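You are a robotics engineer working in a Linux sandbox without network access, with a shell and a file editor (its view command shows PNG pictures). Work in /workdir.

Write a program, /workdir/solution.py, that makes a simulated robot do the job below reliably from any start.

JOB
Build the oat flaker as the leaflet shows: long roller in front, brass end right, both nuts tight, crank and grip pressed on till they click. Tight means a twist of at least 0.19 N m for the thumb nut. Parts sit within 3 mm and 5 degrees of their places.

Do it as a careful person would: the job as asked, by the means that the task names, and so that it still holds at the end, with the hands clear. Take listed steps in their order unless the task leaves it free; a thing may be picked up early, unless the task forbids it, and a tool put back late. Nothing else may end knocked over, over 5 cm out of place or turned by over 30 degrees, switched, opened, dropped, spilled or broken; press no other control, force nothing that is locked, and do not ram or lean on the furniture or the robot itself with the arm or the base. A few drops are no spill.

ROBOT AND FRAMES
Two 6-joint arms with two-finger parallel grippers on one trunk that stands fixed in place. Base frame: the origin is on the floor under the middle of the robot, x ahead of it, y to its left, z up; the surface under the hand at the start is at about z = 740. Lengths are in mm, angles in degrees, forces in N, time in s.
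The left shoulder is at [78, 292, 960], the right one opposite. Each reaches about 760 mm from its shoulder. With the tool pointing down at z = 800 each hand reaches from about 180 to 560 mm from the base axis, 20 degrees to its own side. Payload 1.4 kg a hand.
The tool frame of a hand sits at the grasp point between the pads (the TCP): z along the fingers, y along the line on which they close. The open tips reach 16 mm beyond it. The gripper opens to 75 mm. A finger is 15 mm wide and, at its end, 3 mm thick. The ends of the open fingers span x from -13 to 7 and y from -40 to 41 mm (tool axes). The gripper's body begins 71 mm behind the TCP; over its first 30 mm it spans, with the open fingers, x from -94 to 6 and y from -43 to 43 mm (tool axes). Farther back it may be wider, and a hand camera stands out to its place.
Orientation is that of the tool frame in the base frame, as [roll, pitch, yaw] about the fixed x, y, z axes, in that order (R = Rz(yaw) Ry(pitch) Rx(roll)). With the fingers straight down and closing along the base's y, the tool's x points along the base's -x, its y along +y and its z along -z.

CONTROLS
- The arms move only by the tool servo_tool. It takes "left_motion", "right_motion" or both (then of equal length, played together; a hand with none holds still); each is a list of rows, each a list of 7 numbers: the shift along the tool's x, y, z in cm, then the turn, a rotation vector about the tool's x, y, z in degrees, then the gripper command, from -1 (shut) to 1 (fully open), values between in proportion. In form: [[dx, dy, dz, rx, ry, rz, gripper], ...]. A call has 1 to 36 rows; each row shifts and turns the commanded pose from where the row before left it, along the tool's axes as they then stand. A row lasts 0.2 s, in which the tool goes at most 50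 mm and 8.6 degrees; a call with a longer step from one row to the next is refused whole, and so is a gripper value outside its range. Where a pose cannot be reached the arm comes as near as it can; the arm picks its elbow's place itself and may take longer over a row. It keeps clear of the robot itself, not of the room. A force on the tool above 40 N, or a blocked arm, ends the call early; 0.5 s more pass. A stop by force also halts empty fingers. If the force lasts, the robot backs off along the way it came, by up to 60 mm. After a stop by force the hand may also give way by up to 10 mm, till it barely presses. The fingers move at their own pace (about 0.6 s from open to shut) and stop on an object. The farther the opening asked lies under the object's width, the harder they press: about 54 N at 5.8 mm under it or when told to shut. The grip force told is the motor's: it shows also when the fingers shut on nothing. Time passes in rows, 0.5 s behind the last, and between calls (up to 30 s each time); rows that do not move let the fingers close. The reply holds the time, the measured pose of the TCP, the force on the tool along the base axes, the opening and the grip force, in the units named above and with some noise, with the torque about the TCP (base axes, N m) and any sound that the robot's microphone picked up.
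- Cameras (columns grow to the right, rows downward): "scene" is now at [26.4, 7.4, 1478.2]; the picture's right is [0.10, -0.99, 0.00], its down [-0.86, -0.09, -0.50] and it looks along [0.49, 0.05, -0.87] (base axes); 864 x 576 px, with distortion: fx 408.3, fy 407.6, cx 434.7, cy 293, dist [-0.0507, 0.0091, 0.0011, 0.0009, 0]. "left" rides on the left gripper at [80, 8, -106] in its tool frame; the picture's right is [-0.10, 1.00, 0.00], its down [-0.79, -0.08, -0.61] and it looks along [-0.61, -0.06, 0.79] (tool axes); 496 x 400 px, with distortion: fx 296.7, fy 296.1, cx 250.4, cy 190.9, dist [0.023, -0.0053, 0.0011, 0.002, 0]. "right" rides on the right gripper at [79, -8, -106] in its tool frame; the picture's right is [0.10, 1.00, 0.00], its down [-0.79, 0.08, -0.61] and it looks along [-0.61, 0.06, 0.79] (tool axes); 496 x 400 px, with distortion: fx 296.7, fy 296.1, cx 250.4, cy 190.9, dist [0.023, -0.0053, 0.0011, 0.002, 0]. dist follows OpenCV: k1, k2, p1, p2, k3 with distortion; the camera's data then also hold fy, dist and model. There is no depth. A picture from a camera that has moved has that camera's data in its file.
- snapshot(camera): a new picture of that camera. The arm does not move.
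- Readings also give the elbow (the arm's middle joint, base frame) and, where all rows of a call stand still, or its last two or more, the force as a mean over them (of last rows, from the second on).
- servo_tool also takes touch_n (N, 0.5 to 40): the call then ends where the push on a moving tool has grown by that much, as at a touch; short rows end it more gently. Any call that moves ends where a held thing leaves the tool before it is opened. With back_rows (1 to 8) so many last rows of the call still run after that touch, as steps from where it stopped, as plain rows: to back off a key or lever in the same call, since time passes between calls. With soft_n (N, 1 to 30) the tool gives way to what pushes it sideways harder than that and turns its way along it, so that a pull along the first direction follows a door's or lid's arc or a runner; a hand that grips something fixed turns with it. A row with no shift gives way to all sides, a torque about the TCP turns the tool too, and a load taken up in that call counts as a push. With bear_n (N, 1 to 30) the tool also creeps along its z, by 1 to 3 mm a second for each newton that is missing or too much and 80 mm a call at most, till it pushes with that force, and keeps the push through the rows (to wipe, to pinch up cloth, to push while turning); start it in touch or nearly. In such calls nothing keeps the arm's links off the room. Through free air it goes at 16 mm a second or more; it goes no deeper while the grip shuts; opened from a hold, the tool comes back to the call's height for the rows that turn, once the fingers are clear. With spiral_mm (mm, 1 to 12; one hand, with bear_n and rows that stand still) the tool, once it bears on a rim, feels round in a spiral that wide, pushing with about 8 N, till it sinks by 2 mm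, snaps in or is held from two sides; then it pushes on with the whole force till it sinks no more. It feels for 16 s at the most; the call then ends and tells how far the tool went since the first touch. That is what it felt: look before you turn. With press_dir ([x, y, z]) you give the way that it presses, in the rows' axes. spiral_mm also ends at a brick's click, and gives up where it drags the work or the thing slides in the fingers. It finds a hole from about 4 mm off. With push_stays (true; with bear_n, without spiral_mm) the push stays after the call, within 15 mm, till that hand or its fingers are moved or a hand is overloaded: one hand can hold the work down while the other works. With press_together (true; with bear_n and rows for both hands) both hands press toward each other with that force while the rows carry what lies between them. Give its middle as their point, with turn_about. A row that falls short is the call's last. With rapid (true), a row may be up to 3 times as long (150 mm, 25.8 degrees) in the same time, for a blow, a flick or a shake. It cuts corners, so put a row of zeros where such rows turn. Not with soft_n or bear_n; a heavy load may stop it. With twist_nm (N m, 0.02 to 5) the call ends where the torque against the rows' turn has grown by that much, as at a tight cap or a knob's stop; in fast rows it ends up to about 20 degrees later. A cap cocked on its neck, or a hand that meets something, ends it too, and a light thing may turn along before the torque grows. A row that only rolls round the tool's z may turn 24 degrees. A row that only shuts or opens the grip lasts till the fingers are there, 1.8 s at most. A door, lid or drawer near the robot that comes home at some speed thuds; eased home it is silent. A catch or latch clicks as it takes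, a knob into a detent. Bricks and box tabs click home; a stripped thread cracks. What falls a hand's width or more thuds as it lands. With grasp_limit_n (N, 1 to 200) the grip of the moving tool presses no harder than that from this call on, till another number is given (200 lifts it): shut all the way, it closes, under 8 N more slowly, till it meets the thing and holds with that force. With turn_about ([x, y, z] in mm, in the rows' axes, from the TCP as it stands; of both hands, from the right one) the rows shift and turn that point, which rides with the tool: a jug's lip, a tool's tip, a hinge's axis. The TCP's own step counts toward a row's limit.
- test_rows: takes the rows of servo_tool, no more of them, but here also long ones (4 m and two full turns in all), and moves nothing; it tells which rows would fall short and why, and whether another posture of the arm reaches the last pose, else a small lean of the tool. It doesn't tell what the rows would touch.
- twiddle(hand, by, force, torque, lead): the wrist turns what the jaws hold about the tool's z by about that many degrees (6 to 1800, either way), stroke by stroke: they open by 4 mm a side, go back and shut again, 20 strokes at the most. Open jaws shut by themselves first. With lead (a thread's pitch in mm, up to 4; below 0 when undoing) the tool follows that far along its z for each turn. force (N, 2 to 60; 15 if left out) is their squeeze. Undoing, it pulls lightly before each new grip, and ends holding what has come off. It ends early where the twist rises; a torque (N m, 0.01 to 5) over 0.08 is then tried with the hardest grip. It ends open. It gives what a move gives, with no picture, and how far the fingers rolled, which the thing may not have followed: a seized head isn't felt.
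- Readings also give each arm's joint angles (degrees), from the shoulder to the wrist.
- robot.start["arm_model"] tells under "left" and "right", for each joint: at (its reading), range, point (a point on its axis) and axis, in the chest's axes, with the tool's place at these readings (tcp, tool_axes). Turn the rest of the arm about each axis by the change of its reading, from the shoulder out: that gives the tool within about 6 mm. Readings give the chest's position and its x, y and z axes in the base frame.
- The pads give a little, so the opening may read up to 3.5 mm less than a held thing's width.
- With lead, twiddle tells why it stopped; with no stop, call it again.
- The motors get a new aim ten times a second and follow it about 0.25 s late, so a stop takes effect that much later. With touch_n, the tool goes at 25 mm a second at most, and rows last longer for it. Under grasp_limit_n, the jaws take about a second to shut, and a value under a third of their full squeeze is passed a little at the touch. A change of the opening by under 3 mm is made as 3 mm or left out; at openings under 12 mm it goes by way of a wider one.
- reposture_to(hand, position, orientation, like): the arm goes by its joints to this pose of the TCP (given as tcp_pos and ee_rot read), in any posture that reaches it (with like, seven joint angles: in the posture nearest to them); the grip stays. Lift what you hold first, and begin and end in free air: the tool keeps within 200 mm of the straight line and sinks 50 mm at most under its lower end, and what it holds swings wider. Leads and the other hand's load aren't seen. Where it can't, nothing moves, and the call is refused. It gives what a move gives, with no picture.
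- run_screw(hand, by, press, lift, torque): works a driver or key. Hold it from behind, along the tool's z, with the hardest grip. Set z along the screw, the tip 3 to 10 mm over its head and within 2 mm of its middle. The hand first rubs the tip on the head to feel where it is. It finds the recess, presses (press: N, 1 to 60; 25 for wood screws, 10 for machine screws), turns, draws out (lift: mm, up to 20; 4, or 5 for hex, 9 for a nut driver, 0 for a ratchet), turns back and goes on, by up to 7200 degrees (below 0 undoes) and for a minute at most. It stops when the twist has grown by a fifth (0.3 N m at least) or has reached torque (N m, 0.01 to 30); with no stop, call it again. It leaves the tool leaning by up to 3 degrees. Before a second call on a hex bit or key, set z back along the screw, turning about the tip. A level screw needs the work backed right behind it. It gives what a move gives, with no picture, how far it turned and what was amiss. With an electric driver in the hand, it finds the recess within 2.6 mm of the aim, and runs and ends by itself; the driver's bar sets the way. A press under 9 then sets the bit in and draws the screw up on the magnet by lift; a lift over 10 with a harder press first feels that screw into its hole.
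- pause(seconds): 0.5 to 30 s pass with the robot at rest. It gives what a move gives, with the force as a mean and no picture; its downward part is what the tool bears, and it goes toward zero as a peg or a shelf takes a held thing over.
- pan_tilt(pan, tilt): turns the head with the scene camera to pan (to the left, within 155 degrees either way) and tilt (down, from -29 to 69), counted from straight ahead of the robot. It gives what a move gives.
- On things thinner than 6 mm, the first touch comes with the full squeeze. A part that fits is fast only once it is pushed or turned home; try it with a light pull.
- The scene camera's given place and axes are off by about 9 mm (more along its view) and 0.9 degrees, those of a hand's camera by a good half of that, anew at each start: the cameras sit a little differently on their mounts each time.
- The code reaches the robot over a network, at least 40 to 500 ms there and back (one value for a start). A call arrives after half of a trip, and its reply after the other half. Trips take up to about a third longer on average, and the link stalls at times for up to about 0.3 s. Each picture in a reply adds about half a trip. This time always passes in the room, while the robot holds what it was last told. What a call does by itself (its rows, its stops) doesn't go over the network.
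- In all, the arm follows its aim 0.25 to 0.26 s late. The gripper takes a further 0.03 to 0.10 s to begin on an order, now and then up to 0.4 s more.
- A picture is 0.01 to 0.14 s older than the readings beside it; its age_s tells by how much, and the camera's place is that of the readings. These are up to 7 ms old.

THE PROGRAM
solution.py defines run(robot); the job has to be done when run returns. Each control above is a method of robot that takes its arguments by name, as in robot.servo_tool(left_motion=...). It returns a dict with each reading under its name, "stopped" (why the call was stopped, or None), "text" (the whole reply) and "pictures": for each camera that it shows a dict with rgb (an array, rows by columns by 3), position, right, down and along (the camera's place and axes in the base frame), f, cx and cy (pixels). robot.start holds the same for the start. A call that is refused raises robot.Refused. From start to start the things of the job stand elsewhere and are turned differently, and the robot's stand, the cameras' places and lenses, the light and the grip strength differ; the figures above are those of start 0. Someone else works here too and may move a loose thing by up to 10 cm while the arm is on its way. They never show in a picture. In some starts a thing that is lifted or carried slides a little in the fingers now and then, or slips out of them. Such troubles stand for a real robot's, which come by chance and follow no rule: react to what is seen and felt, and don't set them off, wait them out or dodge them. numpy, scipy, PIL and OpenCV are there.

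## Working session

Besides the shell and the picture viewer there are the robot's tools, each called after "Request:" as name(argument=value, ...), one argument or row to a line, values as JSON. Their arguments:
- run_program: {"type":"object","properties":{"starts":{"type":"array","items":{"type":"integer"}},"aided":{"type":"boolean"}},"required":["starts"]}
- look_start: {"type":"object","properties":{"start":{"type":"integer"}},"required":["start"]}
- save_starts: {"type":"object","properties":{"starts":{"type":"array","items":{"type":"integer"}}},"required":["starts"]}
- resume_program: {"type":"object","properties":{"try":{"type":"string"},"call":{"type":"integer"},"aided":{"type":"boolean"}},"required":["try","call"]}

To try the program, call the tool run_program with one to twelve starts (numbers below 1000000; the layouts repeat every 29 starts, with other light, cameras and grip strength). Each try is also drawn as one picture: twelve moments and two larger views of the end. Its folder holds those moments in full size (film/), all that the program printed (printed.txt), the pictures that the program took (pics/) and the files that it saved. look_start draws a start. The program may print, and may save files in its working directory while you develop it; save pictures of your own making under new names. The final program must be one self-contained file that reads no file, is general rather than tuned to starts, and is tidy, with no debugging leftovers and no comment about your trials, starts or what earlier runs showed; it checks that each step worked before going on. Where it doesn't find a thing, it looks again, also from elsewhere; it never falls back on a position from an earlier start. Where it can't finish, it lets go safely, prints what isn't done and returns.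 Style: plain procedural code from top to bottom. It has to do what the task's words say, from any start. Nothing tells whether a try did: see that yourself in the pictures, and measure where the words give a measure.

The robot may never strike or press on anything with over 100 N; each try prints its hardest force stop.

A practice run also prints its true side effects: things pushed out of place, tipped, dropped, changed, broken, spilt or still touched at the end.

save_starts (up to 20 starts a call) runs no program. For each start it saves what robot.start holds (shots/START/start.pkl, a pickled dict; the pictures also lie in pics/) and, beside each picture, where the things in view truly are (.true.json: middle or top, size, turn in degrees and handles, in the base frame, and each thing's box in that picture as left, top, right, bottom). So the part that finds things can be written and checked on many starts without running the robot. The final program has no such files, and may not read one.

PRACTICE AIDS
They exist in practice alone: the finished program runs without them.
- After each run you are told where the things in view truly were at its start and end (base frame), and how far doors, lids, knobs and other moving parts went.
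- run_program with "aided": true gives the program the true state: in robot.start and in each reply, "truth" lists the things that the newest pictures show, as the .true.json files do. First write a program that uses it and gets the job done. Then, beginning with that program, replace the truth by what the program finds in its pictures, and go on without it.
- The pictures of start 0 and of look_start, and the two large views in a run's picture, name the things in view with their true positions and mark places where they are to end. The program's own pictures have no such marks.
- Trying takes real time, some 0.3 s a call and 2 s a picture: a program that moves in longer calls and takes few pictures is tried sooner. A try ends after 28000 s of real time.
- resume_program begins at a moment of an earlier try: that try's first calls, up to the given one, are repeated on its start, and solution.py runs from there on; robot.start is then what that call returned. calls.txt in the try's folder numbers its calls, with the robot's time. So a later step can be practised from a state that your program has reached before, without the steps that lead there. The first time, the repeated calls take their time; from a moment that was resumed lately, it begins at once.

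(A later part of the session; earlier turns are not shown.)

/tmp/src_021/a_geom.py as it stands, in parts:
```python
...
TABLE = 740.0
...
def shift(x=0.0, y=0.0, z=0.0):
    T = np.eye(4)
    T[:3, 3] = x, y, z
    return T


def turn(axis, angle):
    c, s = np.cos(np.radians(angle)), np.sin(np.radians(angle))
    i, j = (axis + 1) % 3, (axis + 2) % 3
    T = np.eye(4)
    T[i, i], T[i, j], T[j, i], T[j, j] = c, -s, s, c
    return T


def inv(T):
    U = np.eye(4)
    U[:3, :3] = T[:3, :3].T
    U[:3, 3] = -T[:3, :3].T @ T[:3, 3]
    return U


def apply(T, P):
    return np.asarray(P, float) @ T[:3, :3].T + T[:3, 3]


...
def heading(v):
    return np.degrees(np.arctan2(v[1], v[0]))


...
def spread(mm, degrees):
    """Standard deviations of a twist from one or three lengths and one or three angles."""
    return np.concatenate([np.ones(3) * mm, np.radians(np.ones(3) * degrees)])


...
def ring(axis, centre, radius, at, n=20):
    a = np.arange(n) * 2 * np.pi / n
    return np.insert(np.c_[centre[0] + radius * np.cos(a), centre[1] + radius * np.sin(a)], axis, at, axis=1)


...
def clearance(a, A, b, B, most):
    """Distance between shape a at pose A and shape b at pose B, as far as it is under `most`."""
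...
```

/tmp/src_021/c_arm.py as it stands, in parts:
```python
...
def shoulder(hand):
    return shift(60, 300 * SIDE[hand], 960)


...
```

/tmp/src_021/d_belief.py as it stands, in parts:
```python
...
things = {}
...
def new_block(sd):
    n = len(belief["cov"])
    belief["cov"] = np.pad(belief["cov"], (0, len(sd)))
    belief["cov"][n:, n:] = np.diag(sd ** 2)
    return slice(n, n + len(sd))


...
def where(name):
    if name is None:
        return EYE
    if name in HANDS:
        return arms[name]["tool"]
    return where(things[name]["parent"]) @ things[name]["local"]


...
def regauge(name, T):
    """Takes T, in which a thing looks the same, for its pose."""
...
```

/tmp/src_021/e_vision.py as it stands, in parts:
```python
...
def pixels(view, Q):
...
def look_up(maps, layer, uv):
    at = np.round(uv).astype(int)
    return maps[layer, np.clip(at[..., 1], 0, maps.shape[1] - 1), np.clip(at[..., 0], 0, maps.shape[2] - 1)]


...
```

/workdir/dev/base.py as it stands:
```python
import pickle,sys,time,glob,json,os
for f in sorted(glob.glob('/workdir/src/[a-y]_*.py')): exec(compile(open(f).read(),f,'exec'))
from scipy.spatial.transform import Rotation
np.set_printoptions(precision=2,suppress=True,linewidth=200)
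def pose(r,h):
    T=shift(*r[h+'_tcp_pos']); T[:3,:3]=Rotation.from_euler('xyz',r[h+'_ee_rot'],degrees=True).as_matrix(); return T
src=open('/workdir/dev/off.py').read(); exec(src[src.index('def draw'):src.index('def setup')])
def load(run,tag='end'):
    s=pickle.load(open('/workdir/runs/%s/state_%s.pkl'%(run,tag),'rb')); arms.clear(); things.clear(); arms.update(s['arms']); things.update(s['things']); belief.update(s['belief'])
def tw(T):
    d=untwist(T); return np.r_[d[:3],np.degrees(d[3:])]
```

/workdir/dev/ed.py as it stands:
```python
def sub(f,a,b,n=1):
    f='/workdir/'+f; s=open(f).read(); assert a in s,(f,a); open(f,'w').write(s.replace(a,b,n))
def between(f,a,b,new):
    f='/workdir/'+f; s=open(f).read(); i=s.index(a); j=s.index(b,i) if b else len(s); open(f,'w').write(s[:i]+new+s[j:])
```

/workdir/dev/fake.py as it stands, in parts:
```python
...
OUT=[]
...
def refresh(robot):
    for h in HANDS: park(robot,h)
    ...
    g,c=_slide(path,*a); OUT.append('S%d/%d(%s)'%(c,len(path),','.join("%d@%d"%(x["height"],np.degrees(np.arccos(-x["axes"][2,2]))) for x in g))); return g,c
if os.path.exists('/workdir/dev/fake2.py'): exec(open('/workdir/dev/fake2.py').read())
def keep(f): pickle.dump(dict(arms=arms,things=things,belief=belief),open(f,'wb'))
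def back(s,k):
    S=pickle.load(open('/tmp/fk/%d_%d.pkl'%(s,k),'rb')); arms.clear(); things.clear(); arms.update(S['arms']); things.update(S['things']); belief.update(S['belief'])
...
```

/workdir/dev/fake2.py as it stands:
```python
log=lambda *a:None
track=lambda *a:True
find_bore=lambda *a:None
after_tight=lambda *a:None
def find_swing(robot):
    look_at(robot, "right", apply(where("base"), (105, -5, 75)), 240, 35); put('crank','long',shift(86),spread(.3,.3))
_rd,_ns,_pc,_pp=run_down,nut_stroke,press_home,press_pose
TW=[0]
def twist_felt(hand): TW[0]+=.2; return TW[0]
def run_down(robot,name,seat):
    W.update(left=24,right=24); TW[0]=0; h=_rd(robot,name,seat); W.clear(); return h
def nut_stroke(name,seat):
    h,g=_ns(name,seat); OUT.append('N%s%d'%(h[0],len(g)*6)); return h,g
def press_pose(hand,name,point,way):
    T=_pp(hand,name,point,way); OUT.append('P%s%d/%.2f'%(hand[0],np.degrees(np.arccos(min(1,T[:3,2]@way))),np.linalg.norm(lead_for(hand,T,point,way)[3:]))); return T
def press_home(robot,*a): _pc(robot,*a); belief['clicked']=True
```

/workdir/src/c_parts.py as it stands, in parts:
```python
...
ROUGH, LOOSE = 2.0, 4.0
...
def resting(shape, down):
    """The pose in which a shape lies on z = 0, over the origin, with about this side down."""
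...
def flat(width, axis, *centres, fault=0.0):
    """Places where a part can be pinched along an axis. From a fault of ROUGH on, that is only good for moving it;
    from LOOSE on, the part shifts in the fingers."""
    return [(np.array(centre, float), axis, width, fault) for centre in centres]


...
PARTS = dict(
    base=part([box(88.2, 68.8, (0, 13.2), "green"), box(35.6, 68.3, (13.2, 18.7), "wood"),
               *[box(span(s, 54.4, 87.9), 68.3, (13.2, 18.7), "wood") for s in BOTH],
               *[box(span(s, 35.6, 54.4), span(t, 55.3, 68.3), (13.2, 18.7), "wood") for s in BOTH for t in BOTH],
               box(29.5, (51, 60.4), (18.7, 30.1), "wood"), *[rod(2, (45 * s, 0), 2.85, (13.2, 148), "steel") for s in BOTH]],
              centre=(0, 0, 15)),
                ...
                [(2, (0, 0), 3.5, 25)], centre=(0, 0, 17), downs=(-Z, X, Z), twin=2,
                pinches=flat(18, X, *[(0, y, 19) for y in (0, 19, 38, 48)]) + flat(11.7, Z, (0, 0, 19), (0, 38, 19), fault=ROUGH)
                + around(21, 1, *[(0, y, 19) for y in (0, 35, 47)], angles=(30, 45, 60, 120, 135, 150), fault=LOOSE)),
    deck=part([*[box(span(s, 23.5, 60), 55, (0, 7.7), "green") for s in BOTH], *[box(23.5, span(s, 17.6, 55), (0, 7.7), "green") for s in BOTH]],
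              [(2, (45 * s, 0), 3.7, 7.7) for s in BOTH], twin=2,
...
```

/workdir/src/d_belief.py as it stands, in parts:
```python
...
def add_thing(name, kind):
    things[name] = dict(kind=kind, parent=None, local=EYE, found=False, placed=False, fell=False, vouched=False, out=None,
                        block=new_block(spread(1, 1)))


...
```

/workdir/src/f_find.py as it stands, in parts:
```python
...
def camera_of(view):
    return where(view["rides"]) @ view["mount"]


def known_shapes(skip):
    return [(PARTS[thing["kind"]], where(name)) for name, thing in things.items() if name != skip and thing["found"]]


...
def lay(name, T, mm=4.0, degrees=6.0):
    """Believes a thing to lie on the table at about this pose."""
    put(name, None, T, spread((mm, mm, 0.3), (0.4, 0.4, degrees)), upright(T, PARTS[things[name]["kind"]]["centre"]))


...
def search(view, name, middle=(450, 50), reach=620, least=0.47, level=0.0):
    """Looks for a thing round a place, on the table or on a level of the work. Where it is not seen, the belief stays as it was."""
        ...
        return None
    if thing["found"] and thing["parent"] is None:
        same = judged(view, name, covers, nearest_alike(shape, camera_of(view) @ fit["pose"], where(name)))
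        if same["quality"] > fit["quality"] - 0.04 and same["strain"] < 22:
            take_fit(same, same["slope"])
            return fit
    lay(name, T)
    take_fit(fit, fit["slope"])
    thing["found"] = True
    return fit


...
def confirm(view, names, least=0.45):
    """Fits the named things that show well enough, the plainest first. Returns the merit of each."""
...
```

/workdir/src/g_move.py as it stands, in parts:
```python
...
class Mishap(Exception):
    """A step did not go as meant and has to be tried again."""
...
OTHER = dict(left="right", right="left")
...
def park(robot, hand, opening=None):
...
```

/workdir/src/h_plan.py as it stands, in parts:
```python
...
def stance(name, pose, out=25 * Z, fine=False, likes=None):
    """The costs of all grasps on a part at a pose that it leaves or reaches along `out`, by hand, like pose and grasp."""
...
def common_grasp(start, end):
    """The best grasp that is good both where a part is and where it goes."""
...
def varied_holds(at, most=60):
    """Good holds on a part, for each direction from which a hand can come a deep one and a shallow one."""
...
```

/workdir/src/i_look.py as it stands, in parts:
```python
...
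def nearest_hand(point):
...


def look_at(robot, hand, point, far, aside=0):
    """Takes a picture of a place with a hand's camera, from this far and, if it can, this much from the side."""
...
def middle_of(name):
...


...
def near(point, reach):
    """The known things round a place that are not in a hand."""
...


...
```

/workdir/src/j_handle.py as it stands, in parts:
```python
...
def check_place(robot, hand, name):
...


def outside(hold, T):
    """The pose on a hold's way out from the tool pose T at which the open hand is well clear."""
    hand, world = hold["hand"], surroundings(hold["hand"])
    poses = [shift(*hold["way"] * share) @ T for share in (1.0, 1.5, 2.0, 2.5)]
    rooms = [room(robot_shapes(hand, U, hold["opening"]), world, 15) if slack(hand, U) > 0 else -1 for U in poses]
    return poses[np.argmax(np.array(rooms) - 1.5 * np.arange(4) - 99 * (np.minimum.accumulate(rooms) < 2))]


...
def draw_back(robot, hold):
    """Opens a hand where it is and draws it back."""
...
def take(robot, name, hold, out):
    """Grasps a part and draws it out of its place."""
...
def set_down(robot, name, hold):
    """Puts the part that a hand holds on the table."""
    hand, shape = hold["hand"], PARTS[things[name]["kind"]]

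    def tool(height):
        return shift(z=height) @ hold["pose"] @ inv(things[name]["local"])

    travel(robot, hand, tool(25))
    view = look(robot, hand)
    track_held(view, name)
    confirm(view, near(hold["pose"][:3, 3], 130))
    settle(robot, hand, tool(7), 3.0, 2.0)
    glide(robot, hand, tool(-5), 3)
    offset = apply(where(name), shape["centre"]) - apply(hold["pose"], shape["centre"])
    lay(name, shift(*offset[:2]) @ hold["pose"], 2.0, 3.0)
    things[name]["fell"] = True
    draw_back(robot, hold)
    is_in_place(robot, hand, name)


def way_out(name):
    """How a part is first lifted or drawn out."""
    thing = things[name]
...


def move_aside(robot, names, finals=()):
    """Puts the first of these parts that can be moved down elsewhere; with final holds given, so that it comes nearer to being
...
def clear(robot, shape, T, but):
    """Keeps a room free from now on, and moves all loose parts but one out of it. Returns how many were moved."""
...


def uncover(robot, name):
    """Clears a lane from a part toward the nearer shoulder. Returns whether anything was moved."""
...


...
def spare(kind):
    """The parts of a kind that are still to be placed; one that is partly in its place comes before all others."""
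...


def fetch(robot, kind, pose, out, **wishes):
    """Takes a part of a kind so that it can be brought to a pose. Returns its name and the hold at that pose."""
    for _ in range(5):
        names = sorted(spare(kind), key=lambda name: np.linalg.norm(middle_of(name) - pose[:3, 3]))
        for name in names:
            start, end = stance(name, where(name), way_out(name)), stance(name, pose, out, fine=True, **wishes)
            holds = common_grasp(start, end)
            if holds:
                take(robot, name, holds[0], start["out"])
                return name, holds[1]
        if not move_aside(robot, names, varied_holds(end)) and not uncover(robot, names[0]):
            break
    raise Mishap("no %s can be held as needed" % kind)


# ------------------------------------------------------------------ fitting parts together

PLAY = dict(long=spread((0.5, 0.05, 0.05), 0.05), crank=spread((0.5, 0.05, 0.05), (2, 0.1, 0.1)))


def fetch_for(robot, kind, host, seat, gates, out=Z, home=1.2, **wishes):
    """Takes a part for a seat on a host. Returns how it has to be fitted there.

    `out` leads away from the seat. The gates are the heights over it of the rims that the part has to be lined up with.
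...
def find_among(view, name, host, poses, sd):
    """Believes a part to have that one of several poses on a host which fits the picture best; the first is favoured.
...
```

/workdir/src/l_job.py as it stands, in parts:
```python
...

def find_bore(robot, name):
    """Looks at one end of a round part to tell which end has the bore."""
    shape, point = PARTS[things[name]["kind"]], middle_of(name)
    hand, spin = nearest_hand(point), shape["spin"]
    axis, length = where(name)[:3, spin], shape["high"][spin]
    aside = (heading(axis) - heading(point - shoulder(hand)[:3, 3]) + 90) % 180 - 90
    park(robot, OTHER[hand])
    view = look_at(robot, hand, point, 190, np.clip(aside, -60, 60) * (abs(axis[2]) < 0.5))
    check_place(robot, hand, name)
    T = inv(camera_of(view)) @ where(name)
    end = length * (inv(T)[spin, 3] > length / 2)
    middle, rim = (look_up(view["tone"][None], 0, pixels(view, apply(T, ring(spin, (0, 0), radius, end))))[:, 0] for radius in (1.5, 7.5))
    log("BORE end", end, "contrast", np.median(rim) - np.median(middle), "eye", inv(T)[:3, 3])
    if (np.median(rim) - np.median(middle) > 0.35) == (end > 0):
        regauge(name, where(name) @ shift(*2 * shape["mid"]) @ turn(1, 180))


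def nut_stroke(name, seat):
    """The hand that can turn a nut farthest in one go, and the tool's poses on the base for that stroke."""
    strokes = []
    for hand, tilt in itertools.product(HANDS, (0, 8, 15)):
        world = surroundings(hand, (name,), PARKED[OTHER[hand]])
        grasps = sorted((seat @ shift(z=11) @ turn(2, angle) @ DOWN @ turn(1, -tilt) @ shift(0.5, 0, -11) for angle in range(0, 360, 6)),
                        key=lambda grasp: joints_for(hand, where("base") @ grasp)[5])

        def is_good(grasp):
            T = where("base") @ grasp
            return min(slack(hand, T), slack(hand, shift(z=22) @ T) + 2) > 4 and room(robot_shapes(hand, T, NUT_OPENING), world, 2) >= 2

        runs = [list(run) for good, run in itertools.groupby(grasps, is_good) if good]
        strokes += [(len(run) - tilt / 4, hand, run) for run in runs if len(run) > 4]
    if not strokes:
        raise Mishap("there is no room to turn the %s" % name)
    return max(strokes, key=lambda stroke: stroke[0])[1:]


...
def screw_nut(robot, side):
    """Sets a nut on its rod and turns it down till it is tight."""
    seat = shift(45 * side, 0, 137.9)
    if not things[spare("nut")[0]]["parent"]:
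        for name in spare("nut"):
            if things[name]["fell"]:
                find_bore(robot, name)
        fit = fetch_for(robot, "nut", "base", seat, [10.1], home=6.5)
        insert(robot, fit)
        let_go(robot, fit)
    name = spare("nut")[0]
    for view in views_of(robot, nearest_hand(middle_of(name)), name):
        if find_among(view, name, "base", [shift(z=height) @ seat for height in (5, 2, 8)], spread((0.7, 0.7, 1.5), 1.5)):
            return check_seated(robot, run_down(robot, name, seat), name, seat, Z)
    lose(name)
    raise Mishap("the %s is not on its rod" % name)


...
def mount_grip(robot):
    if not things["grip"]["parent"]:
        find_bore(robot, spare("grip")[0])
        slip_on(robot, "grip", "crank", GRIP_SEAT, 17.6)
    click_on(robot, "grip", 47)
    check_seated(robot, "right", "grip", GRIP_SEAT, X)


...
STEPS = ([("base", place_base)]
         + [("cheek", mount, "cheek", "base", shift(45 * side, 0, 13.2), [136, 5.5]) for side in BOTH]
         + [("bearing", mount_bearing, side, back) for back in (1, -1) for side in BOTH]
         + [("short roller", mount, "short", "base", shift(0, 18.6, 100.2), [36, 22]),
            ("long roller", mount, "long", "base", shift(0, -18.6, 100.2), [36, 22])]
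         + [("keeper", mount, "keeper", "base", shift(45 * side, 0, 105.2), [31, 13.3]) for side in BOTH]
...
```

```bash
cd /workdir && export OMP_NUM_THREADS=1 OPENBLAS_NUM_THREADS=1 && python3 - <<'E'
exec(open('/workdir/dev/ed.py').read())
between('src/l_job.py','def find_bore','def nut_stroke','')
sub('src/l_job.py','''        for name in spare("nut"):
            if things[name]["fell"]:
                find_bore(robot, name)
''','')
sub('src/l_job.py','''        find_bore(robot, spare("grip")[0])
''','')
sub('src/d_belief.py','fell=False, vouched=False, out=None,','fell=False, vouched=False, examined=False,')
sub('src/d_belief.py','''                        block=new_block(spread(1, 1)))''','''                        out=None, block=new_block(spread(1, 1)))''')
sub('src/f_find.py','''    thing["found"] = True
    return fit''','''    thing.update(found=True, examined=False)
    return fit''')
sub('src/j_handle.py','''def outside(hold, T):''','''def examine(robot, name):
    """Looks at a loose part from close by, along its axis, to tell how it lies and which way round."""
    thing, point = things[name], middle_of(name)
    shape, hand = PARTS[thing["kind"]], nearest_hand(point)
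    spin = shape["spin"] or 0
    axis, length = where(name)[:3, spin], shape["high"][spin]
    aside = (heading(axis) - heading(point - shoulder(hand)[:3, 3]) + 90) % 180 - 90
    park(robot, OTHER[hand])
    view = look_at(robot, hand, point, 150 + 1.5 * shape["radius"], np.clip(aside, -60, 60) * (abs(axis[2]) < 0.5))
    confirm(view, [other for other in near(point, 110) if other != name])
    thing["fell"], level = True, apply(where(name), shape["points"])[:, 2].min() - TABLE
    if not search(view, name, point, 35, level=level * (level > 14)):
        check_place(robot, hand, name)
    T, reverse = inv(camera_of(view)) @ where(name), where(name) @ shift(*2 * shape["mid"]) @ turn(1, 180)
    if thing["kind"] == "bearing":
        find_among(view, name, None, [where(name), reverse], spread(1, 1))
    if thing["kind"] in ("grip", "nut"):
        end = length * (inv(T)[spin, 3] > length / 2)
        bore, rim = (np.median(look_up(view["tone"][None], 0, pixels(view, apply(T, ring(spin, (0, 0), radius, end))))[:, 0])
                     for radius in (1.5, 7.5))
        log("BORE end", end, "contrast", rim - bore, "eye", inv(T)[:3, 3])
        if (rim - bore > 0.35) == (end > 0):
            regauge(name, reverse)
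    thing["examined"] = True


def outside(hold, T):''')
between('src/j_handle.py','def fetch(robot','# ------------------------------------------------------------------ fitting','''def fetch(robot, kind, pose, out, **wishes):
    """Takes a part of a kind so that it can be brought to a pose. Returns its name and the hold at that pose."""
    for _ in range(6):
        names = sorted(spare(kind), key=lambda name: np.linalg.norm(middle_of(name) - pose[:3, 3]))
        unsure = [name for name in names if not things[name]["examined"] and not things[name]["parent"]]
        for name in names:
            if name in unsure and (things[name]["fell"] or kind == "grip"):
                examine(robot, name)
            start, end = stance(name, where(name), way_out(name)), stance(name, pose, out, fine=True, **wishes)
            holds = common_grasp(start, end)
            if holds:
                take(robot, name, holds[0], start["out"])
                return name, holds[1]
        if move_aside(robot, names, varied_holds(end)):
            continue
        if unsure:
            examine(robot, unsure[0])
        elif not uncover(robot, names[0]):
            break
    raise Mishap("no %s can be held as needed" % kind)


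''')
sub('src/j_handle.py','''    things[name]["fell"] = True
    draw_back(robot, hold)''','''    things[name].update(fell=True, examined=things[name]["examined"] or not things[name]["fell"] and things[name]["kind"] != "grip")
    draw_back(robot, hold)''')
sub('src/c_parts.py','''flat(11.7, Z, (0, 0, 19), (0, 38, 19), fault=ROUGH)
''','''flat(11.7, Z, (0, 0, 19), (0, 38, 19), fault=ROUGH)
                + flat(44.9, Y, (3, 0, 6), (5, 0, 4), fault=ROUGH)
''')
sub('dev/fake2.py','find_bore=lambda *a:None','''def examine(robot,name):
    p=middle_of(name); h=nearest_hand(p); park(robot,OTHER[h]); look_at(robot,h,p,150+1.5*PARTS[things[name]['kind']]['radius'],0); things[name]['examined']=True; OUT.append('E')''')
E
sed -i '1s/$/ examine/' dev/trace.txt; python3 dev/undef.py; bash dev/all.sh | sort -n
```

```text
unused ['_begin', 'finger_shape', 'mount_bearing', 'os', 'screw_nut']
   FAIL 14 crank: no crank can be held as needed
   FAIL 6 bearing: no bearing can be held as needed
0 27s/7 ~bear0 ~bear0 ~nut 0 S5/5(65@48,65@48) l29 l29 l15 r29 l0 l15 l21 l59 l15 ~keep4 l15 r30 l14 Nl234 l15 Nl222 ~box0 ~grip0 l30 Pl11/0.05 Pr17/0.12 E r44 Pl11/0.05 Pr25/0.27 r30 r45 l0
1 28s/7 ~bear0 ~bear0 ~grip0 ~nut 0 S7/7(65@48,65@48) l29 l29 l15 l29 l15 l30 l21 l59 l45 l45 r29 l14 Nl234 r29 Nl210 ~box0 ~lid0 r29 Pl11/0.04 Pr17/0.09 E ~grip0 r44 Pl11/0.04 Pr28/0.31 r30 r29 r0
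2 23s/7 ~grip0 ~nut 0 ~nut 0 S7/7(65@48,65@48) l29 l29 l30 r30 l15 l29 l21 l59 l30 l30 r30 r30 Nl222 l29 Nr228 ~box0 ~grip0 r15 Pl11/0.03 Pr15/0.02 E r29 Pl11/0.03 Pr28/0.38 r60 r30 ~box0 r0
3 27s/11 ~bear0 ~bear0 ~bear0 ~grip0 ~nut 0 ~nut 0 S15/15(85@62,65@48) l29 l29 l14 r15 l15 l30 l21 l59 l15 l30 r30 l15 Nl228 r14 Nr222 ~box0 r15 Pl11/0.04 Pr17/0.08 E r45 Pl11/0.04 Pr28/0.33 r30 r29 ~box0 r0
4 26s/6 ~grip0 ~nut 0 ~nut 0 S6/6(65@48,65@48) l29 l29 l29 l29 l29 ~bear2 r29 l21 l60 ~keep4 l30 ~keep4 l30 r30 l15 Nl228 l30 Nr222 ~box0 ~grip0 r15 Pl11/0.04 Pr17/0.08 E r29 Pl11/0.04 Pr28/0.34 r30 r30 ~box0 r0
5 27s/11 ~bear0 ~bear0 ~grip0 ~nut 0 ~nut 0 S13/18(85@62,105@50) S6/6(65@48,65@48) l29 l29 r29 l29 l15 l15 l21 l60 l15 ~keep4 l30 r30 r29 Nl228 l14 Nr222 ~box0 r0 Pl11/0.04 Pr17/0.08 E r29 Pl11/0.04 Pr28/0.33 r30 r29 ~box0 r29
6 31s/8 ~bear0 ~bear0 ~grip0 ~nut 0 S6/6(65@48,65@48) l29 l29 l15 l30 l15 l44 l21 l60 l15 l15 r30 l29 Nl228 l15 Nl222 ~box0 r0 Pl11/0.05 Pr17/0.11 E ~grip0 r45 Pl11/0.05 Pr25/0.34 r45 r30 ~box0 r29
7 27s/11 ~bear0 ~bear0 ~grip0 ~nut 0 S13/19(85@62,105@50) S7/7(65@48,85@62) l29 l29 l0 l29 l29 r30 l21 l60 l45 ~keep4 l30 r30 r29 Nl234 l29 Nl210 ~box0 r15 Pl11/0.04 Pr17/0.09 E r44 Pl11/0.04 Pr28/0.31 ~hopp4 l30 r29 ~box0 r29
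8 31s/12 ~bear0 ~grip0 ~nut 0 ~nut 0 S16/21(85@62,65@48) S6/6(65@48,85@62) l29 l29 l15 l15 l0 l15 l21 l60 l15 ~keep4 l30 r30 l15 Nl234 r14 Nl210 ~lid0 ~grip0 r15 Pl11/0.04 Pr17/0.09 E r29 Pl11/0.04 Pr28/0.31 r29 r29 r0
9 31s/8 ~bear0 ~deck0 ~grip0 ~nut 0 ~nut 0 S6/6(65@48,65@48) l29 l29 l15 r15 r30 l29 l21 l60 l45 ~keep4 l30 r30 l15 Nl222 l29 Nr222 ~box0 r15 Pl11/0.03 Pr17/0.08 E ~grip0 r44 Pl11/0.03 Pr28/0.35 r44 r30 ~box0 r0
10 62s/45 ~bear0 ~box0 ~grip0 ~nut 0 ~nut 0 S9/9(65@48,65@48) l29 l29 l15 l29 l15 l29 l21 l46 ~keep4 l15 ~keep4 l30 r30 l15 Nl234 l14 Nl210 ~lid0 r30 Pl11/0.04 Pr17/0.09 E l45 Pl11/0.04 Pr33/0.38 r29 l30 l60
11 24s/8 S3/3(65@48,65@48) l29 l29 l14 l29 l14 l14 l21 l60 l15 l30 r29 l15 Nl234 l29 Nl222 ~box0 ~cran0 r15 Pl11/0.04 Pr17/0.10 E ~grip0 l45 Pl11/0.04 Pr28/0.31 r30 r29 ~box0 l0
12 31s/10 ~bear0 ~bear0 ~bear0 ~grip0 ~nut 0 ~nut 0 S7/7(65@48,65@48) l29 l29 l15 l14 r29 l30 l21 l60 l30 ~keep4 l30 r29 l29 Nl228 r29 Nl222 ~box0 ~grip0 ~cran0 r15 Pl11/0.04 Pr17/0.10 E r44 Pl11/0.04 Pr28/0.31 ~hopp4 l30 r30 r0
13 21s/8 ~bear0 ~bear0 ~nut 0 S17/22(85@62,105@50) S6/6(65@48,65@48) l29 l29 l29 r30 l15 l29 l21 l59 l30 l45 r29 r29 Nl234 r29 Nl222 ~box0 ~grip0 r15 Pl11/0.04 Pr17/0.10 E r33 Pl11/0.04 Pr28/0.31 r44 r29 r0
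14 25s/6 ~bear0 ~bear0 ~cran0 ~grip0 S6/6(65@48,65@48) l29 l29 l0 r29 l15 l30 l21 l60 l15 ~keep4 l30 r29 l15 Nl228 l14 Nl222 ~box0 ~grip0 l30 Pl11/0.04 Pr17/0.10 E r44 Pl11/0.04 Pr28/0.31 r44 r30 r0
15 24s/8 ~bear0 ~grip0 ~nut 0 ~nut 0 S7/7(105@50,65@48) l29 l29 l15 r29 l15 l44 l21 l60 l30 l45 ~deck4 l15 l14 Nl234 r29 Nl222 ~box0 r15 Pl11/0.05 Pr17/0.12 E r45 Pl11/0.05 Pr25/0.27 r29 r45 l14
16 24s/6 ~bear0 ~bear0 ~bear0 ~grip0 S8/8(65@48,65@48) l29 l29 l14 r30 l15 l30 l21 l59 ~keep0 l30 ~keep4 l30 r29 l15 Nl234 r29 Nl210 ~box0 r15 Pl11/0.04 Pr17/0.09 E r45 Pl11/0.04 Pr28/0.31 r45 r30 ~box0 r29
17 26s/12 ~bear0 ~bear0 ~grip0 ~nut 0 ~nut 0 S4/18(65@48) S8/15(105@25,85@62) S8/8(85@62,65@48) l29 l44 l15 l30 l15 l29 l21 l60 l45 ~keep4 l30 r30 l14 Nl234 r14 Nl210 ~box0 r0 Pl11/0.04 Pr17/0.09 E r33 Pl11/0.04 Pr28/0.31 r59 r29 r0
18 31s/9 ~bear0 ~bear0 ~bear0 ~grip0 ~nut 0 ~nut 0 S8/8(65@48,65@48) l29 l29 l15 l30 l15 r29 l21 l60 l15 ~keep4 l30 E ~box0 ~lid0 r45 l14 Nl234 r29 Nl222 ~cran0 r15 Pl11/0.05 Pr17/0.12 E r45 Pl11/0.05 Pr25/0.27 r59 r45 l14
19 28s/6 ~bear4 ~nut 0 ~nut 0 S5/5(65@48,65@48) l29 l29 l15 l14 l15 r29 l21 l59 l45 l45 r29 l14 Nl234 r29 Nl222 ~box0 ~cran0 r15 Pl11/0.05 Pr17/0.12 E ~grip0 l45 Pl11/0.05 Pr25/0.27 r30 r44 l0
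20 25s/7 ~bear0 ~box0 ~grip0 ~nut 0 ~nut 0 S6/6(65@48,65@48) l29 l29 l15 r29 l0 l29 l21 l60 l30 ~keep4 l30 r30 r29 Nl234 l14 Nl210 ~box0 ~lid0 r15 Pl11/0.04 Pr17/0.09 E r21 Pl11/0.04 Pr28/0.31 r29 r29 ~box0 r29
21 59s/4 ~nut 0 ~nut 0 S6/6(65@48,65@48) l29 l29 l15 l29 l0 E ~deck0 ~hopp0 
22 23s/5 ~bear0 ~grip0 ~nut 0 S8/8(65@48,65@48) l29 l29 l14 r29 r30 l15 l21 l60 l30 l30 r29 r29 Nl228 l15 Nl222 ~box0 ~cran0 r15 Pl11/0.05 Pr17/0.12 E r33 Pl11/0.05 Pr28/0.31 r59 r30 ~box0 r29
23 20s/7 ~bear0 ~bear0 ~grip0 ~nut 0 S8/8(65@48,65@48) l29 l29 l29 l30 l30 l15 l21 l60 l15 l30 r29 r29 Nl234 r29 Nl210 ~box0 ~cran0 r15 Pl11/0.04 Pr17/0.09 E r45 Pl11/0.04 Pr28/0.31 r60 r30 r29
24 24s/5 ~bear0 ~grip0 ~nut 0 S4/4(65@48,65@48) l29 l29 l14 r14 l15 l0 l21 l60 l15 l30 r29 l14 Nl228 l30 Nl222 ~box0 r14 Pl11/0.05 Pr17/0.12 E r29 Pl11/0.05 Pr28/0.31 r30 r30 r29
25 24s/6 ~bear0 ~nut 0 ~nut 0 S7/7(65@48,65@48) l29 l29 l14 r29 l15 l0 l21 l60 l15 l30 r30 l14 Nl228 l15 Nl222 ~box0 ~grip0 l29 Pl11/0.05 Pr17/0.12 E r52 Pl11/0.05 Pr28/0.31 r30 r29 ~box0 r29
26 24s/7 ~bear0 ~grip0 ~nut 0 ~nut 0 S6/6(65@48,65@48) l29 l29 l29 r15 l29 r15 l21 l60 l45 l30 r30 l15 Nl228 r14 Nr222 ~box0 r15 Pl11/0.04 Pr17/0.08 E ~grip0 l44 Pl11/0.04 Pr28/0.33 r30 r30 r29
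27 26s/4 ~bear0 ~deck0 ~nut 0 S5/5(65@48,65@48) l29 l29 l14 l15 l15 ~bear4 l15 l21 l60 l15 l30 r30 l14 Nl234 l15 Nl222 ~box0 ~grip0 E 
28 22s/6 ~grip0 ~nut 0 ~nut 0 S7/7(65@48,65@48) l29 l29 l15 l44 l15 l30 l21 l60 l30 ~keep4 l30 r29 l14 Nl234 l14 Nl222 ~box0 ~lid0 r15 Pl11/0.04 Pr17/0.10 E l44 Pl11/0.04 Pr28/0.31 r44 r30 ~box0 r29
```

```bash
cd /workdir && grep -n "def examine" -A3 src/j_handle.py && grep -n "44.9" src/c_parts.py && ls /tmp/sv | head -4 && ls /tmp/fk | wc -l && grep -h "take keeper" runs/020_*/log.txt runs/021_*/log.txt | wc -l && for r in runs/020_* runs/021_*; do grep -A14 "set_down keeper" $r/log.txt | grep "set_down keeper\|search keeper" | cut -c1-120 | sed "s|^|$(basename $r) |"; done
```

```text
33:def examine(robot, name):
34-    """Looks at a loose part from close by, along its axis, to tell how it lies and which way round."""
35-    thing, point = things[name], middle_of(name)
36-    shape, hand = PARTS[thing["kind"]], nearest_hand(point)
88:                + flat(44.9, Y, (3, 0, 6), (5, 0, 4), fault=ROUGH)
011_start2.pkl
011_start2.png
013_start1.pkl
013_start1.png
571
44
020_start0  424   992   set_down keeper 1 [left g1492 open37 cost0.9 way[-29.  -6.  34.]]
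020_start12  430  1075   set_down keeper 1 [left g2337 open31 cost1.7 way[-32.   5.  31.]]
020_start12  437  1089  search keeper 1 [559. 397. 762.] 135 -> q0.84 c0.84 m0.84  
020_start20  438  1050   set_down keeper 2 [left g2342 open37 cost0.8 way[-28.  16.  32.]]
021_start15  829  2140   set_down keeper 2 [left g111 open34 cost0.3 way[-19.  11.  39.]]
021_start15  873  2229   set_down keeper 1 [left g5392 open37 cost0.9 way[-22. -19.  34.]]
021_start18  748  1880   set_down keeper 1 [left g2967 open31 cost3.2 way[-38.  -9.  22.]]
021_start18  755  1895     search keeper 1 [596. 327. 752.] 130 -> q0.77 c0.73 m0.76  
021_start19 1000  2756   set_down keeper 2 [left g948 open34 cost0.8 way[-16.  28.  32.]]
021_start19 1102  3049   set_down keeper 2 [left g353 open34 cost0.3 way[-22.   0.  39.]]
021_start24  578  1477   set_down keeper 1 [left g473 open34 cost0.3 way[-11.  19.  39.]]
021_start24  665  1708   set_down keeper 1 [left g473 open34 cost0.3 way[-11.  19.  39.]]
021_start24  761  1972   set_down keeper 1 [left g473 open34 cost0.3 way[-11.  19.  39.]]
021_start24  855  2227   set_down keeper 1 [left g473 open34 cost0.3 way[-11.  19.  39.]]
021_start25  809  1963   set_down keeper 1 [left g473 open34 cost0.3 way[ -0. -22.  39.]]
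021_start25  901  2187   set_down keeper 1 [left g473 open34 cost0.3 way[ -0. -22.  39.]]
021_start26  649  1677   set_down keeper 1 [left g1622 open37 cost0.6 way[-11.  19.  39.]]
021_start27  672  1884   set_down keeper 2 [left g231 open34 cost0.3 way[-11.  19.  39.]]
021_start28  476  1212   set_down keeper 1 [left g113 open34 cost0.2 way[-22.   0.  39.]]
021_start28  528  1332   set_down keeper 2 [left g4912 open31 cost2.5 way[-22. -28.  28.]]
021_start28  536  1350     search keeper 2 [597. 339. 752.] 130 ->   
021_start28  538  1354     search keeper 2 [597. 339. 752.] 150 -> q0.73 c0.87 m0.73  
```

```bash
cd /workdir && export OMP_NUM_THREADS=1 OPENBLAS_NUM_THREADS=1 && (python3 dev/sv.py 021_start21 021_start27 013_start3 & python3 dev/sv.py 013_start4 021_start17; wait) | sed 's/\([a-z]\)0:/\1/g' && for s in 021_start21 021_start27 013_start3 013_start4 021_start17; do cp /tmp/sv/$s.pkl dev/states/${s#*start}.pkl; done; cat > dev/mc.py <<'E'
# mc.py seed n step:kind ... : dry run of a step after its part was dropped in some way
__name__='x'; exec(open('/workdir/dev/fake.py').read())
rng=np.random.default_rng(int(sys.argv[1]))
for a in sys.argv[3:]:
    k,kind=a.split(':')[:2]; k=int(k); sh=PARTS[kind]; rests=list(sh['rests'])
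    if kind in('nut','grip'): rests.append(resting(sh,Z if kind=='nut' else X))
    if kind in('long','short'): rests=rests[1:]
    for r,rest in enumerate(rests):
        if len(a.split(':'))>2 and str(r) not in a.split(':')[2]: continue
        res=[]
        for i in range(int(sys.argv[2])):
            s=int(rng.integers(29))
            if not os.path.exists('/tmp/fk/%d_%d.pkl'%(s,k)): continue
            back(s,k)
            for t in things.values(): t.setdefault('examined',False)
            name=spare(kind)[0]
            for n in spare(kind)[1:]: things[n]['found']=False
            mode='obh'[i%3] if sh['radius']<40 else 'oh'[i%2]
            p0=middle_of(name); b=where('base')[:3,3]
            for j in range(3000):
                c=dict(o=p0+rng.normal(size=3)*40,b=b+rng.uniform(-80,80,3),h=b+rng.uniform(-190,190,3))[mode]
                T=shift(c[0],c[1],TABLE+18.8*(mode=='b'))@turn(2,rng.uniform(0,360))@rest
                if mode=='b' and (np.abs(apply(inv(where('base')),[*c[:2],0])[:2])>(84,64)).any(): continue
                if c[0]>290 and all(clearance(sh,T,o,U,3)>=(0 if o is PARTS['base'] and mode=='b' else 2) for o,U in known_shapes(name)): break
            else: continue
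            lay(name,T,.5,.5); things[name].update(fell=True,examined=False); OUT.clear(); t0=time.time(); keep('/tmp/fk/mc.pkl'); st=open('/tmp/fk/mc.pkl','rb').read()
            try: refresh(None); STEPS[k][1](None,*STEPS[k][2:]); res.append('%s%d'%(mode,sum(o[0]=='~' for o in OUT)))
            except Mishap as e:
                idn=100+len(glob.glob('/tmp/fk/1??_*.pkl')); open('/tmp/fk/%d_%d.pkl'%(idn,k),'wb').write(st); res.append('%sFAIL[%d:%d %s]'%(mode,idn,k,str(e)[:9]))
        print(a,'rest',r,' '.join(res),flush=True)
E
(python3 dev/fake.py 21 3 & python3 dev/fake.py 27 4 17; wait) | cut -c1-260
```

```text
start21 17s bas69 dec84 box85 lid64 lea37/q37/c79 hop55 lon69 sho73 rac70 che77 che78 cra70 kee83 kee79 gri1:70 nut81 nut80 bea67 bea65 bea65 bea63 [706.  91.] -94
_start4 17s bas74 dec88 box75 lid60 lea64/q65/c80 hop59 lon74 sho64 rac68 che78 che73 cra82 kee86 kee83 gri1:91 nut85 nut78 bea67 bea66 bea64 bea60 [737.   4.] -89
start27 21s bas68 dec88 box83 lid67 lea51/q56/c83 hop59 lon76 sho73 rac70 che79 che82 cra2:83 kee80 kee80 gri86 nut86 nut77 bea71 bea69 bea65 bea56 [692.  96.] -107
start17 24s bas64 dec81 box72 lid63 lea51/q52/c80 hop52 lon64 sho52 rac53 che71 che71 cra73 kee77 kee73 gri1:65 nut74 nut72 bea67 bea60 bea59 bea55 [770.  60.] -87
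_start3 21s bas73 dec92 box84 lid68 lea62/q69/c75 hop58 lon74 sho74 rac66 che74 che74 cra79 kee90 kee85 gri82 nut80 nut79 bea65 bea65 bea62 bea61 [741.  -2.] -91
21 21s/6 ~bear0 ~grip0 ~nut 0 S7/7(65@48,65@48) l29 l29 l14 r29 l29 l0 l21 l45 l30 l30 r30 l14 Nl234 l14 Nl210 ~box0 r15 Pl11/0.04 Pr17/0.09 E l45 Pl11/0.04 Pr28/0.31 r30 r30 l14
27 24s/6 ~bear0 ~deck0 ~grip0 S6/6(65@48,65@48) l29 l29 l15 l29 l15 ~bear4 l15 l21 l60 l15 l30 l30 l15 Nl234 r15 Nl210 ~box0 ~lid0 r79 Pl11/0.04 Pr17/0.09 E r45 Pl11/0.04 Pr28/0.31 r30 r29 l14
3 25s/10 ~bear0 ~bear0 ~grip0 ~nut 0 ~nut 0 S15/15(85@62,65@48) l29 l29 l29 r15 l30 l30 l21 l59 l15 l30 r30 r29 Nl228 l29 Nr222 ~box0 r15 Pl11/0.04 Pr17/0.08 E r45 Pl11/0.04 Pr28/0.34 r30 r29 ~box0 r0
4 24s/6 ~grip0 ~nut 0 ~nut 0 S6/6(65@48,65@48) l29 l29 l29 l29 l29 ~bear4 r29 l21 l60 ~keep4 l30 ~keep4 l30 r30 l15 Nl228 l30 Nr222 ~box0 ~grip0 r15 Pl11/0.04 Pr17/0.08 E r29 Pl11/0.04 Pr28/0.34 r30 r30 ~box0 r0
17 26s/11 ~bear0 ~grip0 ~nut 0 ~nut 0 S4/17(65@48) S12/14(85@62,105@50) ~bear0 S4/4(65@48,65@48) l29 l29 l15 l30 l15 l29 l21 l60 l45 ~keep4 l30 r30 r29 Nl228 l29 Nr210 ~box0 r0 Pl11/0.04 Pr17/0.09 E r33 Pl11/0.04 Pr28/0.32 r59 r29 r0
```

```bash
cd /workdir && export OMP_NUM_THREADS=1 OPENBLAS_NUM_THREADS=1 && rm -f /tmp/fk/1??_*; (timeout 540 python3 dev/mc.py 1 6 10:keeper 6:bearing 13:nut 15:grip > /tmp/a.txt 2>&1 & sleep 1; timeout 540 python3 dev/mc.py 2 4 2:cheek 8:long 14:crank 16:hopper 18:box 11:deck 17:lid > /tmp/b.txt 2>&1; wait); cat /tmp/a.txt /tmp/b.txt
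```

```text
10:keeper rest 0 oFAIL[100:10 no keeper] h0 o1 h0 o0 h1
10:keeper rest 1 oFAIL[101:10 no keeper] hFAIL[103:10 no keeper] oFAIL[104:10 no keeper] hFAIL[105:10 no keeper] oFAIL[107:10 no keeper] hFAIL[108:10 no keeper]
10:keeper rest 2 oFAIL[109:10 no keeper] hFAIL[110:10 no keeper] oFAIL[111:10 no keeper] hFAIL[112:10 no keeper] oFAIL[113:10 no keeper] hFAIL[116:10 no keeper]
6:bearing rest 0 o0 bFAIL[120:6 no bearin] h0 o0 bFAIL[123:6 no bearin] h0
6:bearing rest 1 oFAIL[126:6 no bearin] bFAIL[128:6 no bearin] hFAIL[130:6 no bearin] oFAIL[131:6 no bearin] b2 hFAIL[133:6 no bearin]
6:bearing rest 2 o1 b0 h1 o0 b1 h0
6:bearing rest 3 oFAIL[134:6 no bearin] bFAIL[135:6 no bearin] hFAIL[136:6 no bearin] oFAIL[138:6 no bearin] bFAIL[139:6 no bearin] hFAIL[140:6 no bearin]
13:nut rest 0 o0 b0 h0 o0 bFAIL[141:13 no nut ca] h0
13:nut rest 1 o0 b0 h1 o0 bFAIL[142:13 no nut ca] h0
2:cheek rest 0 o0 h0 o0 h0
2:cheek rest 1 o1 hFAIL[102:2 no cheek ] o1 hFAIL[106:2 no cheek ]
2:cheek rest 2 o1 h1 o1 h0
2:cheek rest 3 o1 h1 o1 h1
8:long rest 0 o0 h0 o0 h1
14:crank rest 0 o2 h1 o1 hFAIL[114:14 no crank ]
14:crank rest 1 oFAIL[115:14 no crank ] hFAIL[117:14 no crank ] oFAIL[118:14 no crank ] hFAIL[119:14 no crank ]
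14:crank rest 2 o1 h3 o1 hFAIL[121:14 no crank ]
14:crank rest 3 oFAIL[122:14 no crank ] hFAIL[124:14 no crank ] oFAIL[125:14 no crank ] hFAIL[127:14 no crank ]
16:hopper rest 0 o0 h0 o0 h0
16:hopper rest 1 o0 h0 oFAIL[129:16 no hopper] h0
16:hopper rest 2 o0 h0 o3 h0
16:hopper rest 3 oFAIL[132:16 no hopper] h2 o2 h2
18:box rest 0 o0 h1 o0 h1
18:box rest 1 o2 h1 o2 h2
18:box rest 2 o1 hFAIL[137:18 no box ca] o1 h1
11:deck rest 0 o0 h0 o0 h0
17:lid rest 0 o0 h0 o0 h0
```

```bash
cd /workdir && grep -h "held thing left\|slipped out" runs/020_*/log.txt runs/021_*/log.txt | grep MISHAP | wc -l; for r in runs/020_* runs/021_*; do grep -B12 "CALL.*held thing left" $r/log.txt | grep " take \| insert \| set_down " | tail -3 | cut -c1-70 | sed "s|^|$(basename $r) |"; done; n=$(grep -m1 "MISHAP" runs/021_start17/log.txt | awk '{print $1}'); grep -v "confirm\|common_grasp" runs/021_start17/log.txt | awk -v a=$((n-45)) '$1+0>=a' | cut -c1-420 | head -90 | grep -v "is_in_place\|track \|stopover\|set_opening"; grep -h "out of reach" runs/020_*/log.txt runs/021_*/log.txt | grep CALL | sed 's/.*out of reach//' | cut -c1-150 | sed 's/[0-9.]\+/N/g' | sort | uniq -c
```

```text
8
020_start0  466  1074 insert <deck> (20.6)
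020_start0  526  1234  take nut 2 [left g2 open40 cost0.7 way[-1.  0. 45.]] [ 0. 
020_start0  724  1628  take nut 1 [left g2 open40 cost1.1 way[ 1. -1. 45.]] [ 0. 
020_start12  421  1054   take keeper 1 [left g2337 open31 cost1.0 way[-26. -20.  3
020_start12  430  1075   set_down keeper 1 [left g2337 open31 cost1.7 way[-32.   5
020_start20  498  1181  take nut 1 [left g122 open40 cost0.2 way[ 0.  0. 45.]] [ 0
020_start22   34    97  take nut 2 [left g2 open40 cost0.3 way[-0.  0. 45.]] [ 0. 
020_start22  335   792 insert <bearing 4> (30)
021_start26   51   140  take nut 1 [left g2 open40 cost0.3 way[-0. -0. 45.]] [ 0. 
021_start26   59   158  set_down nut 1 [left g2 open40 cost0.5 way[-0. -0. 45.]]
 106   256  hunt 
 106   256 plan_slide ([610. 106. 740.],[588. 100. 740.],[565.  94. 740.],[542.  88. 740.]) -> (([right side-1 h65]),4)  
 106   256 slide_base ([right side-1 h65]) ([610. 106. 740.],[588. 100. 740.],[565.  94. 740.],[542.  88. 740.])
 107   265  travel right [529.  90. 838.] 24.0 ->   
 118   291  travel right [ 220. -520. 1010.] None ->   
 118   291 move_aside ()
 118   291 move_aside  -> False  
 118   291 refresh 
 119   291  search base [548.  80. 814.] 135 -> q0.69 c0.76 m0.68  
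 119   291  hunt 
 119   291 plan_slide ([548.  80. 740.],[524.  75. 740.],[501.  70. 740.],[477.  65. 740.]) -> (([left side1 h105],[right side-1 h85]),8)  
 119   291 slide_base ([left side1 h105],[right side-1 h85]) ([548.  80. 740.],[524.  75. 740.],[501.  70. 740.],[477.  65. 740.])
 120   299  travel left [566. 140. 910.] 24.0 ->   
 126   316  travel right [469.  48. 847.] 24.0 ->   
 137   347  travel right [ 220. -520. 1010.] None ->   
 141   356  travel left [ 220.  520. 1010.] None ->   
 141   356 move_aside ()
 141   356 move_aside  -> False  
 141   356 refresh 
 142   356  hunt 
 142   356 plan_slide ([425.  37. 740.],[405.  50. 740.],[405.  50. 740.],[405.  50. 740.]) -> (([left side-1 h85],[right side1 h65]),10)  
 142   356 slide_base ([left side-1 h85],[right side1 h65]) ([425.  37. 740.],[405.  50. 740.],[405.  50. 740.],[405.  50. 740.])
 143   366  travel left [338.  31. 848.] 24.0 ->   
 148   380  travel right [467.  12. 838.] 24.0 ->   
 151   385 MISHAP the right hand met something
 151   385 recover 
 154   391 refresh 
 156   402  travel left [ 220.  520. 1010.] None ->   
 157   407  travel right [ 220. -520. 1010.] None ->   
 158   407  hunt 
 158   407 ==== STEP 0 base
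 158   407 move_aside ()
 158   407 move_aside  -> False  
 158   407 refresh 
 159   407  hunt 
 159   407 plan_slide ([424.  36. 740.],[405.  50. 740.],[405.  50. 740.],[405.  50. 740.]) -> (([left side-1 h85],[right side1 h65]),10)  
 159   407 slide_base ([left side-1 h85],[right side1 h65]) ([424.  36. 740.],[405.  50. 740.],[405.  50. 740.],[405.  50. 740.])
 160   417  travel left [337.  31. 848.] 24.0 ->   
 165   432  travel right [467.  11. 838.] 24.0 ->   
 170   449  CALL servo_tool {} | left joints allow a turn about the tool's z of: [130.0, -100.0] right joints allow a turn about the tool's z of: [160.0, -70.0] stops so far: 1, the hardest at 40 N stopped in row 36 (left hand): the force on the tool passed its limit at 40 N (the readings are from after the stop); the commanded pose is now the measured one
 170   449 MISHAP stopped in row 36 (left hand): the force on the tool passed its limit at 40 N (the readings are from after the stop); the commanded pose is now the measured one
 170   449 recover 
 174   457 refresh 
 175   462  travel left [ 220.  520. 1010.] None ->   
 176   467  travel right [ 220. -520. 1010.] None ->   
 177   467  hunt 
 177   467 ==== STEP 0 base
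 177   467 move_aside ()
 177   467 move_aside  -> False  
 177   467 refresh 
 178   467  hunt 
 178   467 plan_slide ([393.  32. 740.],[405.  50. 740.],[405.  50. 740.],[405.  50. 740.]) -> (([left side-1 h85],[right side1 h65]),8)  
 178   467 slide_base ([left side-1 h85],[right side1 h65]) ([393.  32. 740.],[405.  50. 740.],[405.  50. 740.],[405.  50. 740.])
 179   474  CALL servo_tool {} | left hand out of reach, approached as far as the arm can: row 16 (row 16: the arm would meet the robot's body; short by 16.0 mm and 2.0 degrees) left joints allow a turn about the tool's z of: [160.0, 0.0] stops so far: 1, the hardest at 40 N
      1 , approached as far as the arm can: row N (row N: joint N at its end (N is at the shoulder); short by N mm and N degrees) left joints allow a t
      1 , approached as far as the arm can: row N (row N: joint N at its end (N is at the shoulder); short by N mm and N degrees) left joints allow a tur
      7 , approached as far as the arm can: row N (row N: joint N at its end (N is at the shoulder); short by N mm and N degrees) left joints allow a turn
      1 , approached as far as the arm can: row N (row N: the arm can't take that pose from this posture; short by N mm and N degrees) right joints allow 
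      3 , approached as far as the arm can: row N (row N: the arm would meet the robot's body; short by N mm and N degrees) left joints allow a turn ab
      5 , approached as far as the arm can: row N (row N: the arm would meet the robot's body; short by N mm and N degrees) left joints allow a turn about
      4 , approached as far as the arm can: row N (row N: the arm would meet the robot's body; short by N mm and N degrees) right joints allow a turn abo
      1 , approached as far as the arm can: row N (row N: the arm would meet the robot's body; short by N mm and N degrees) right joints allow a turn abou
```

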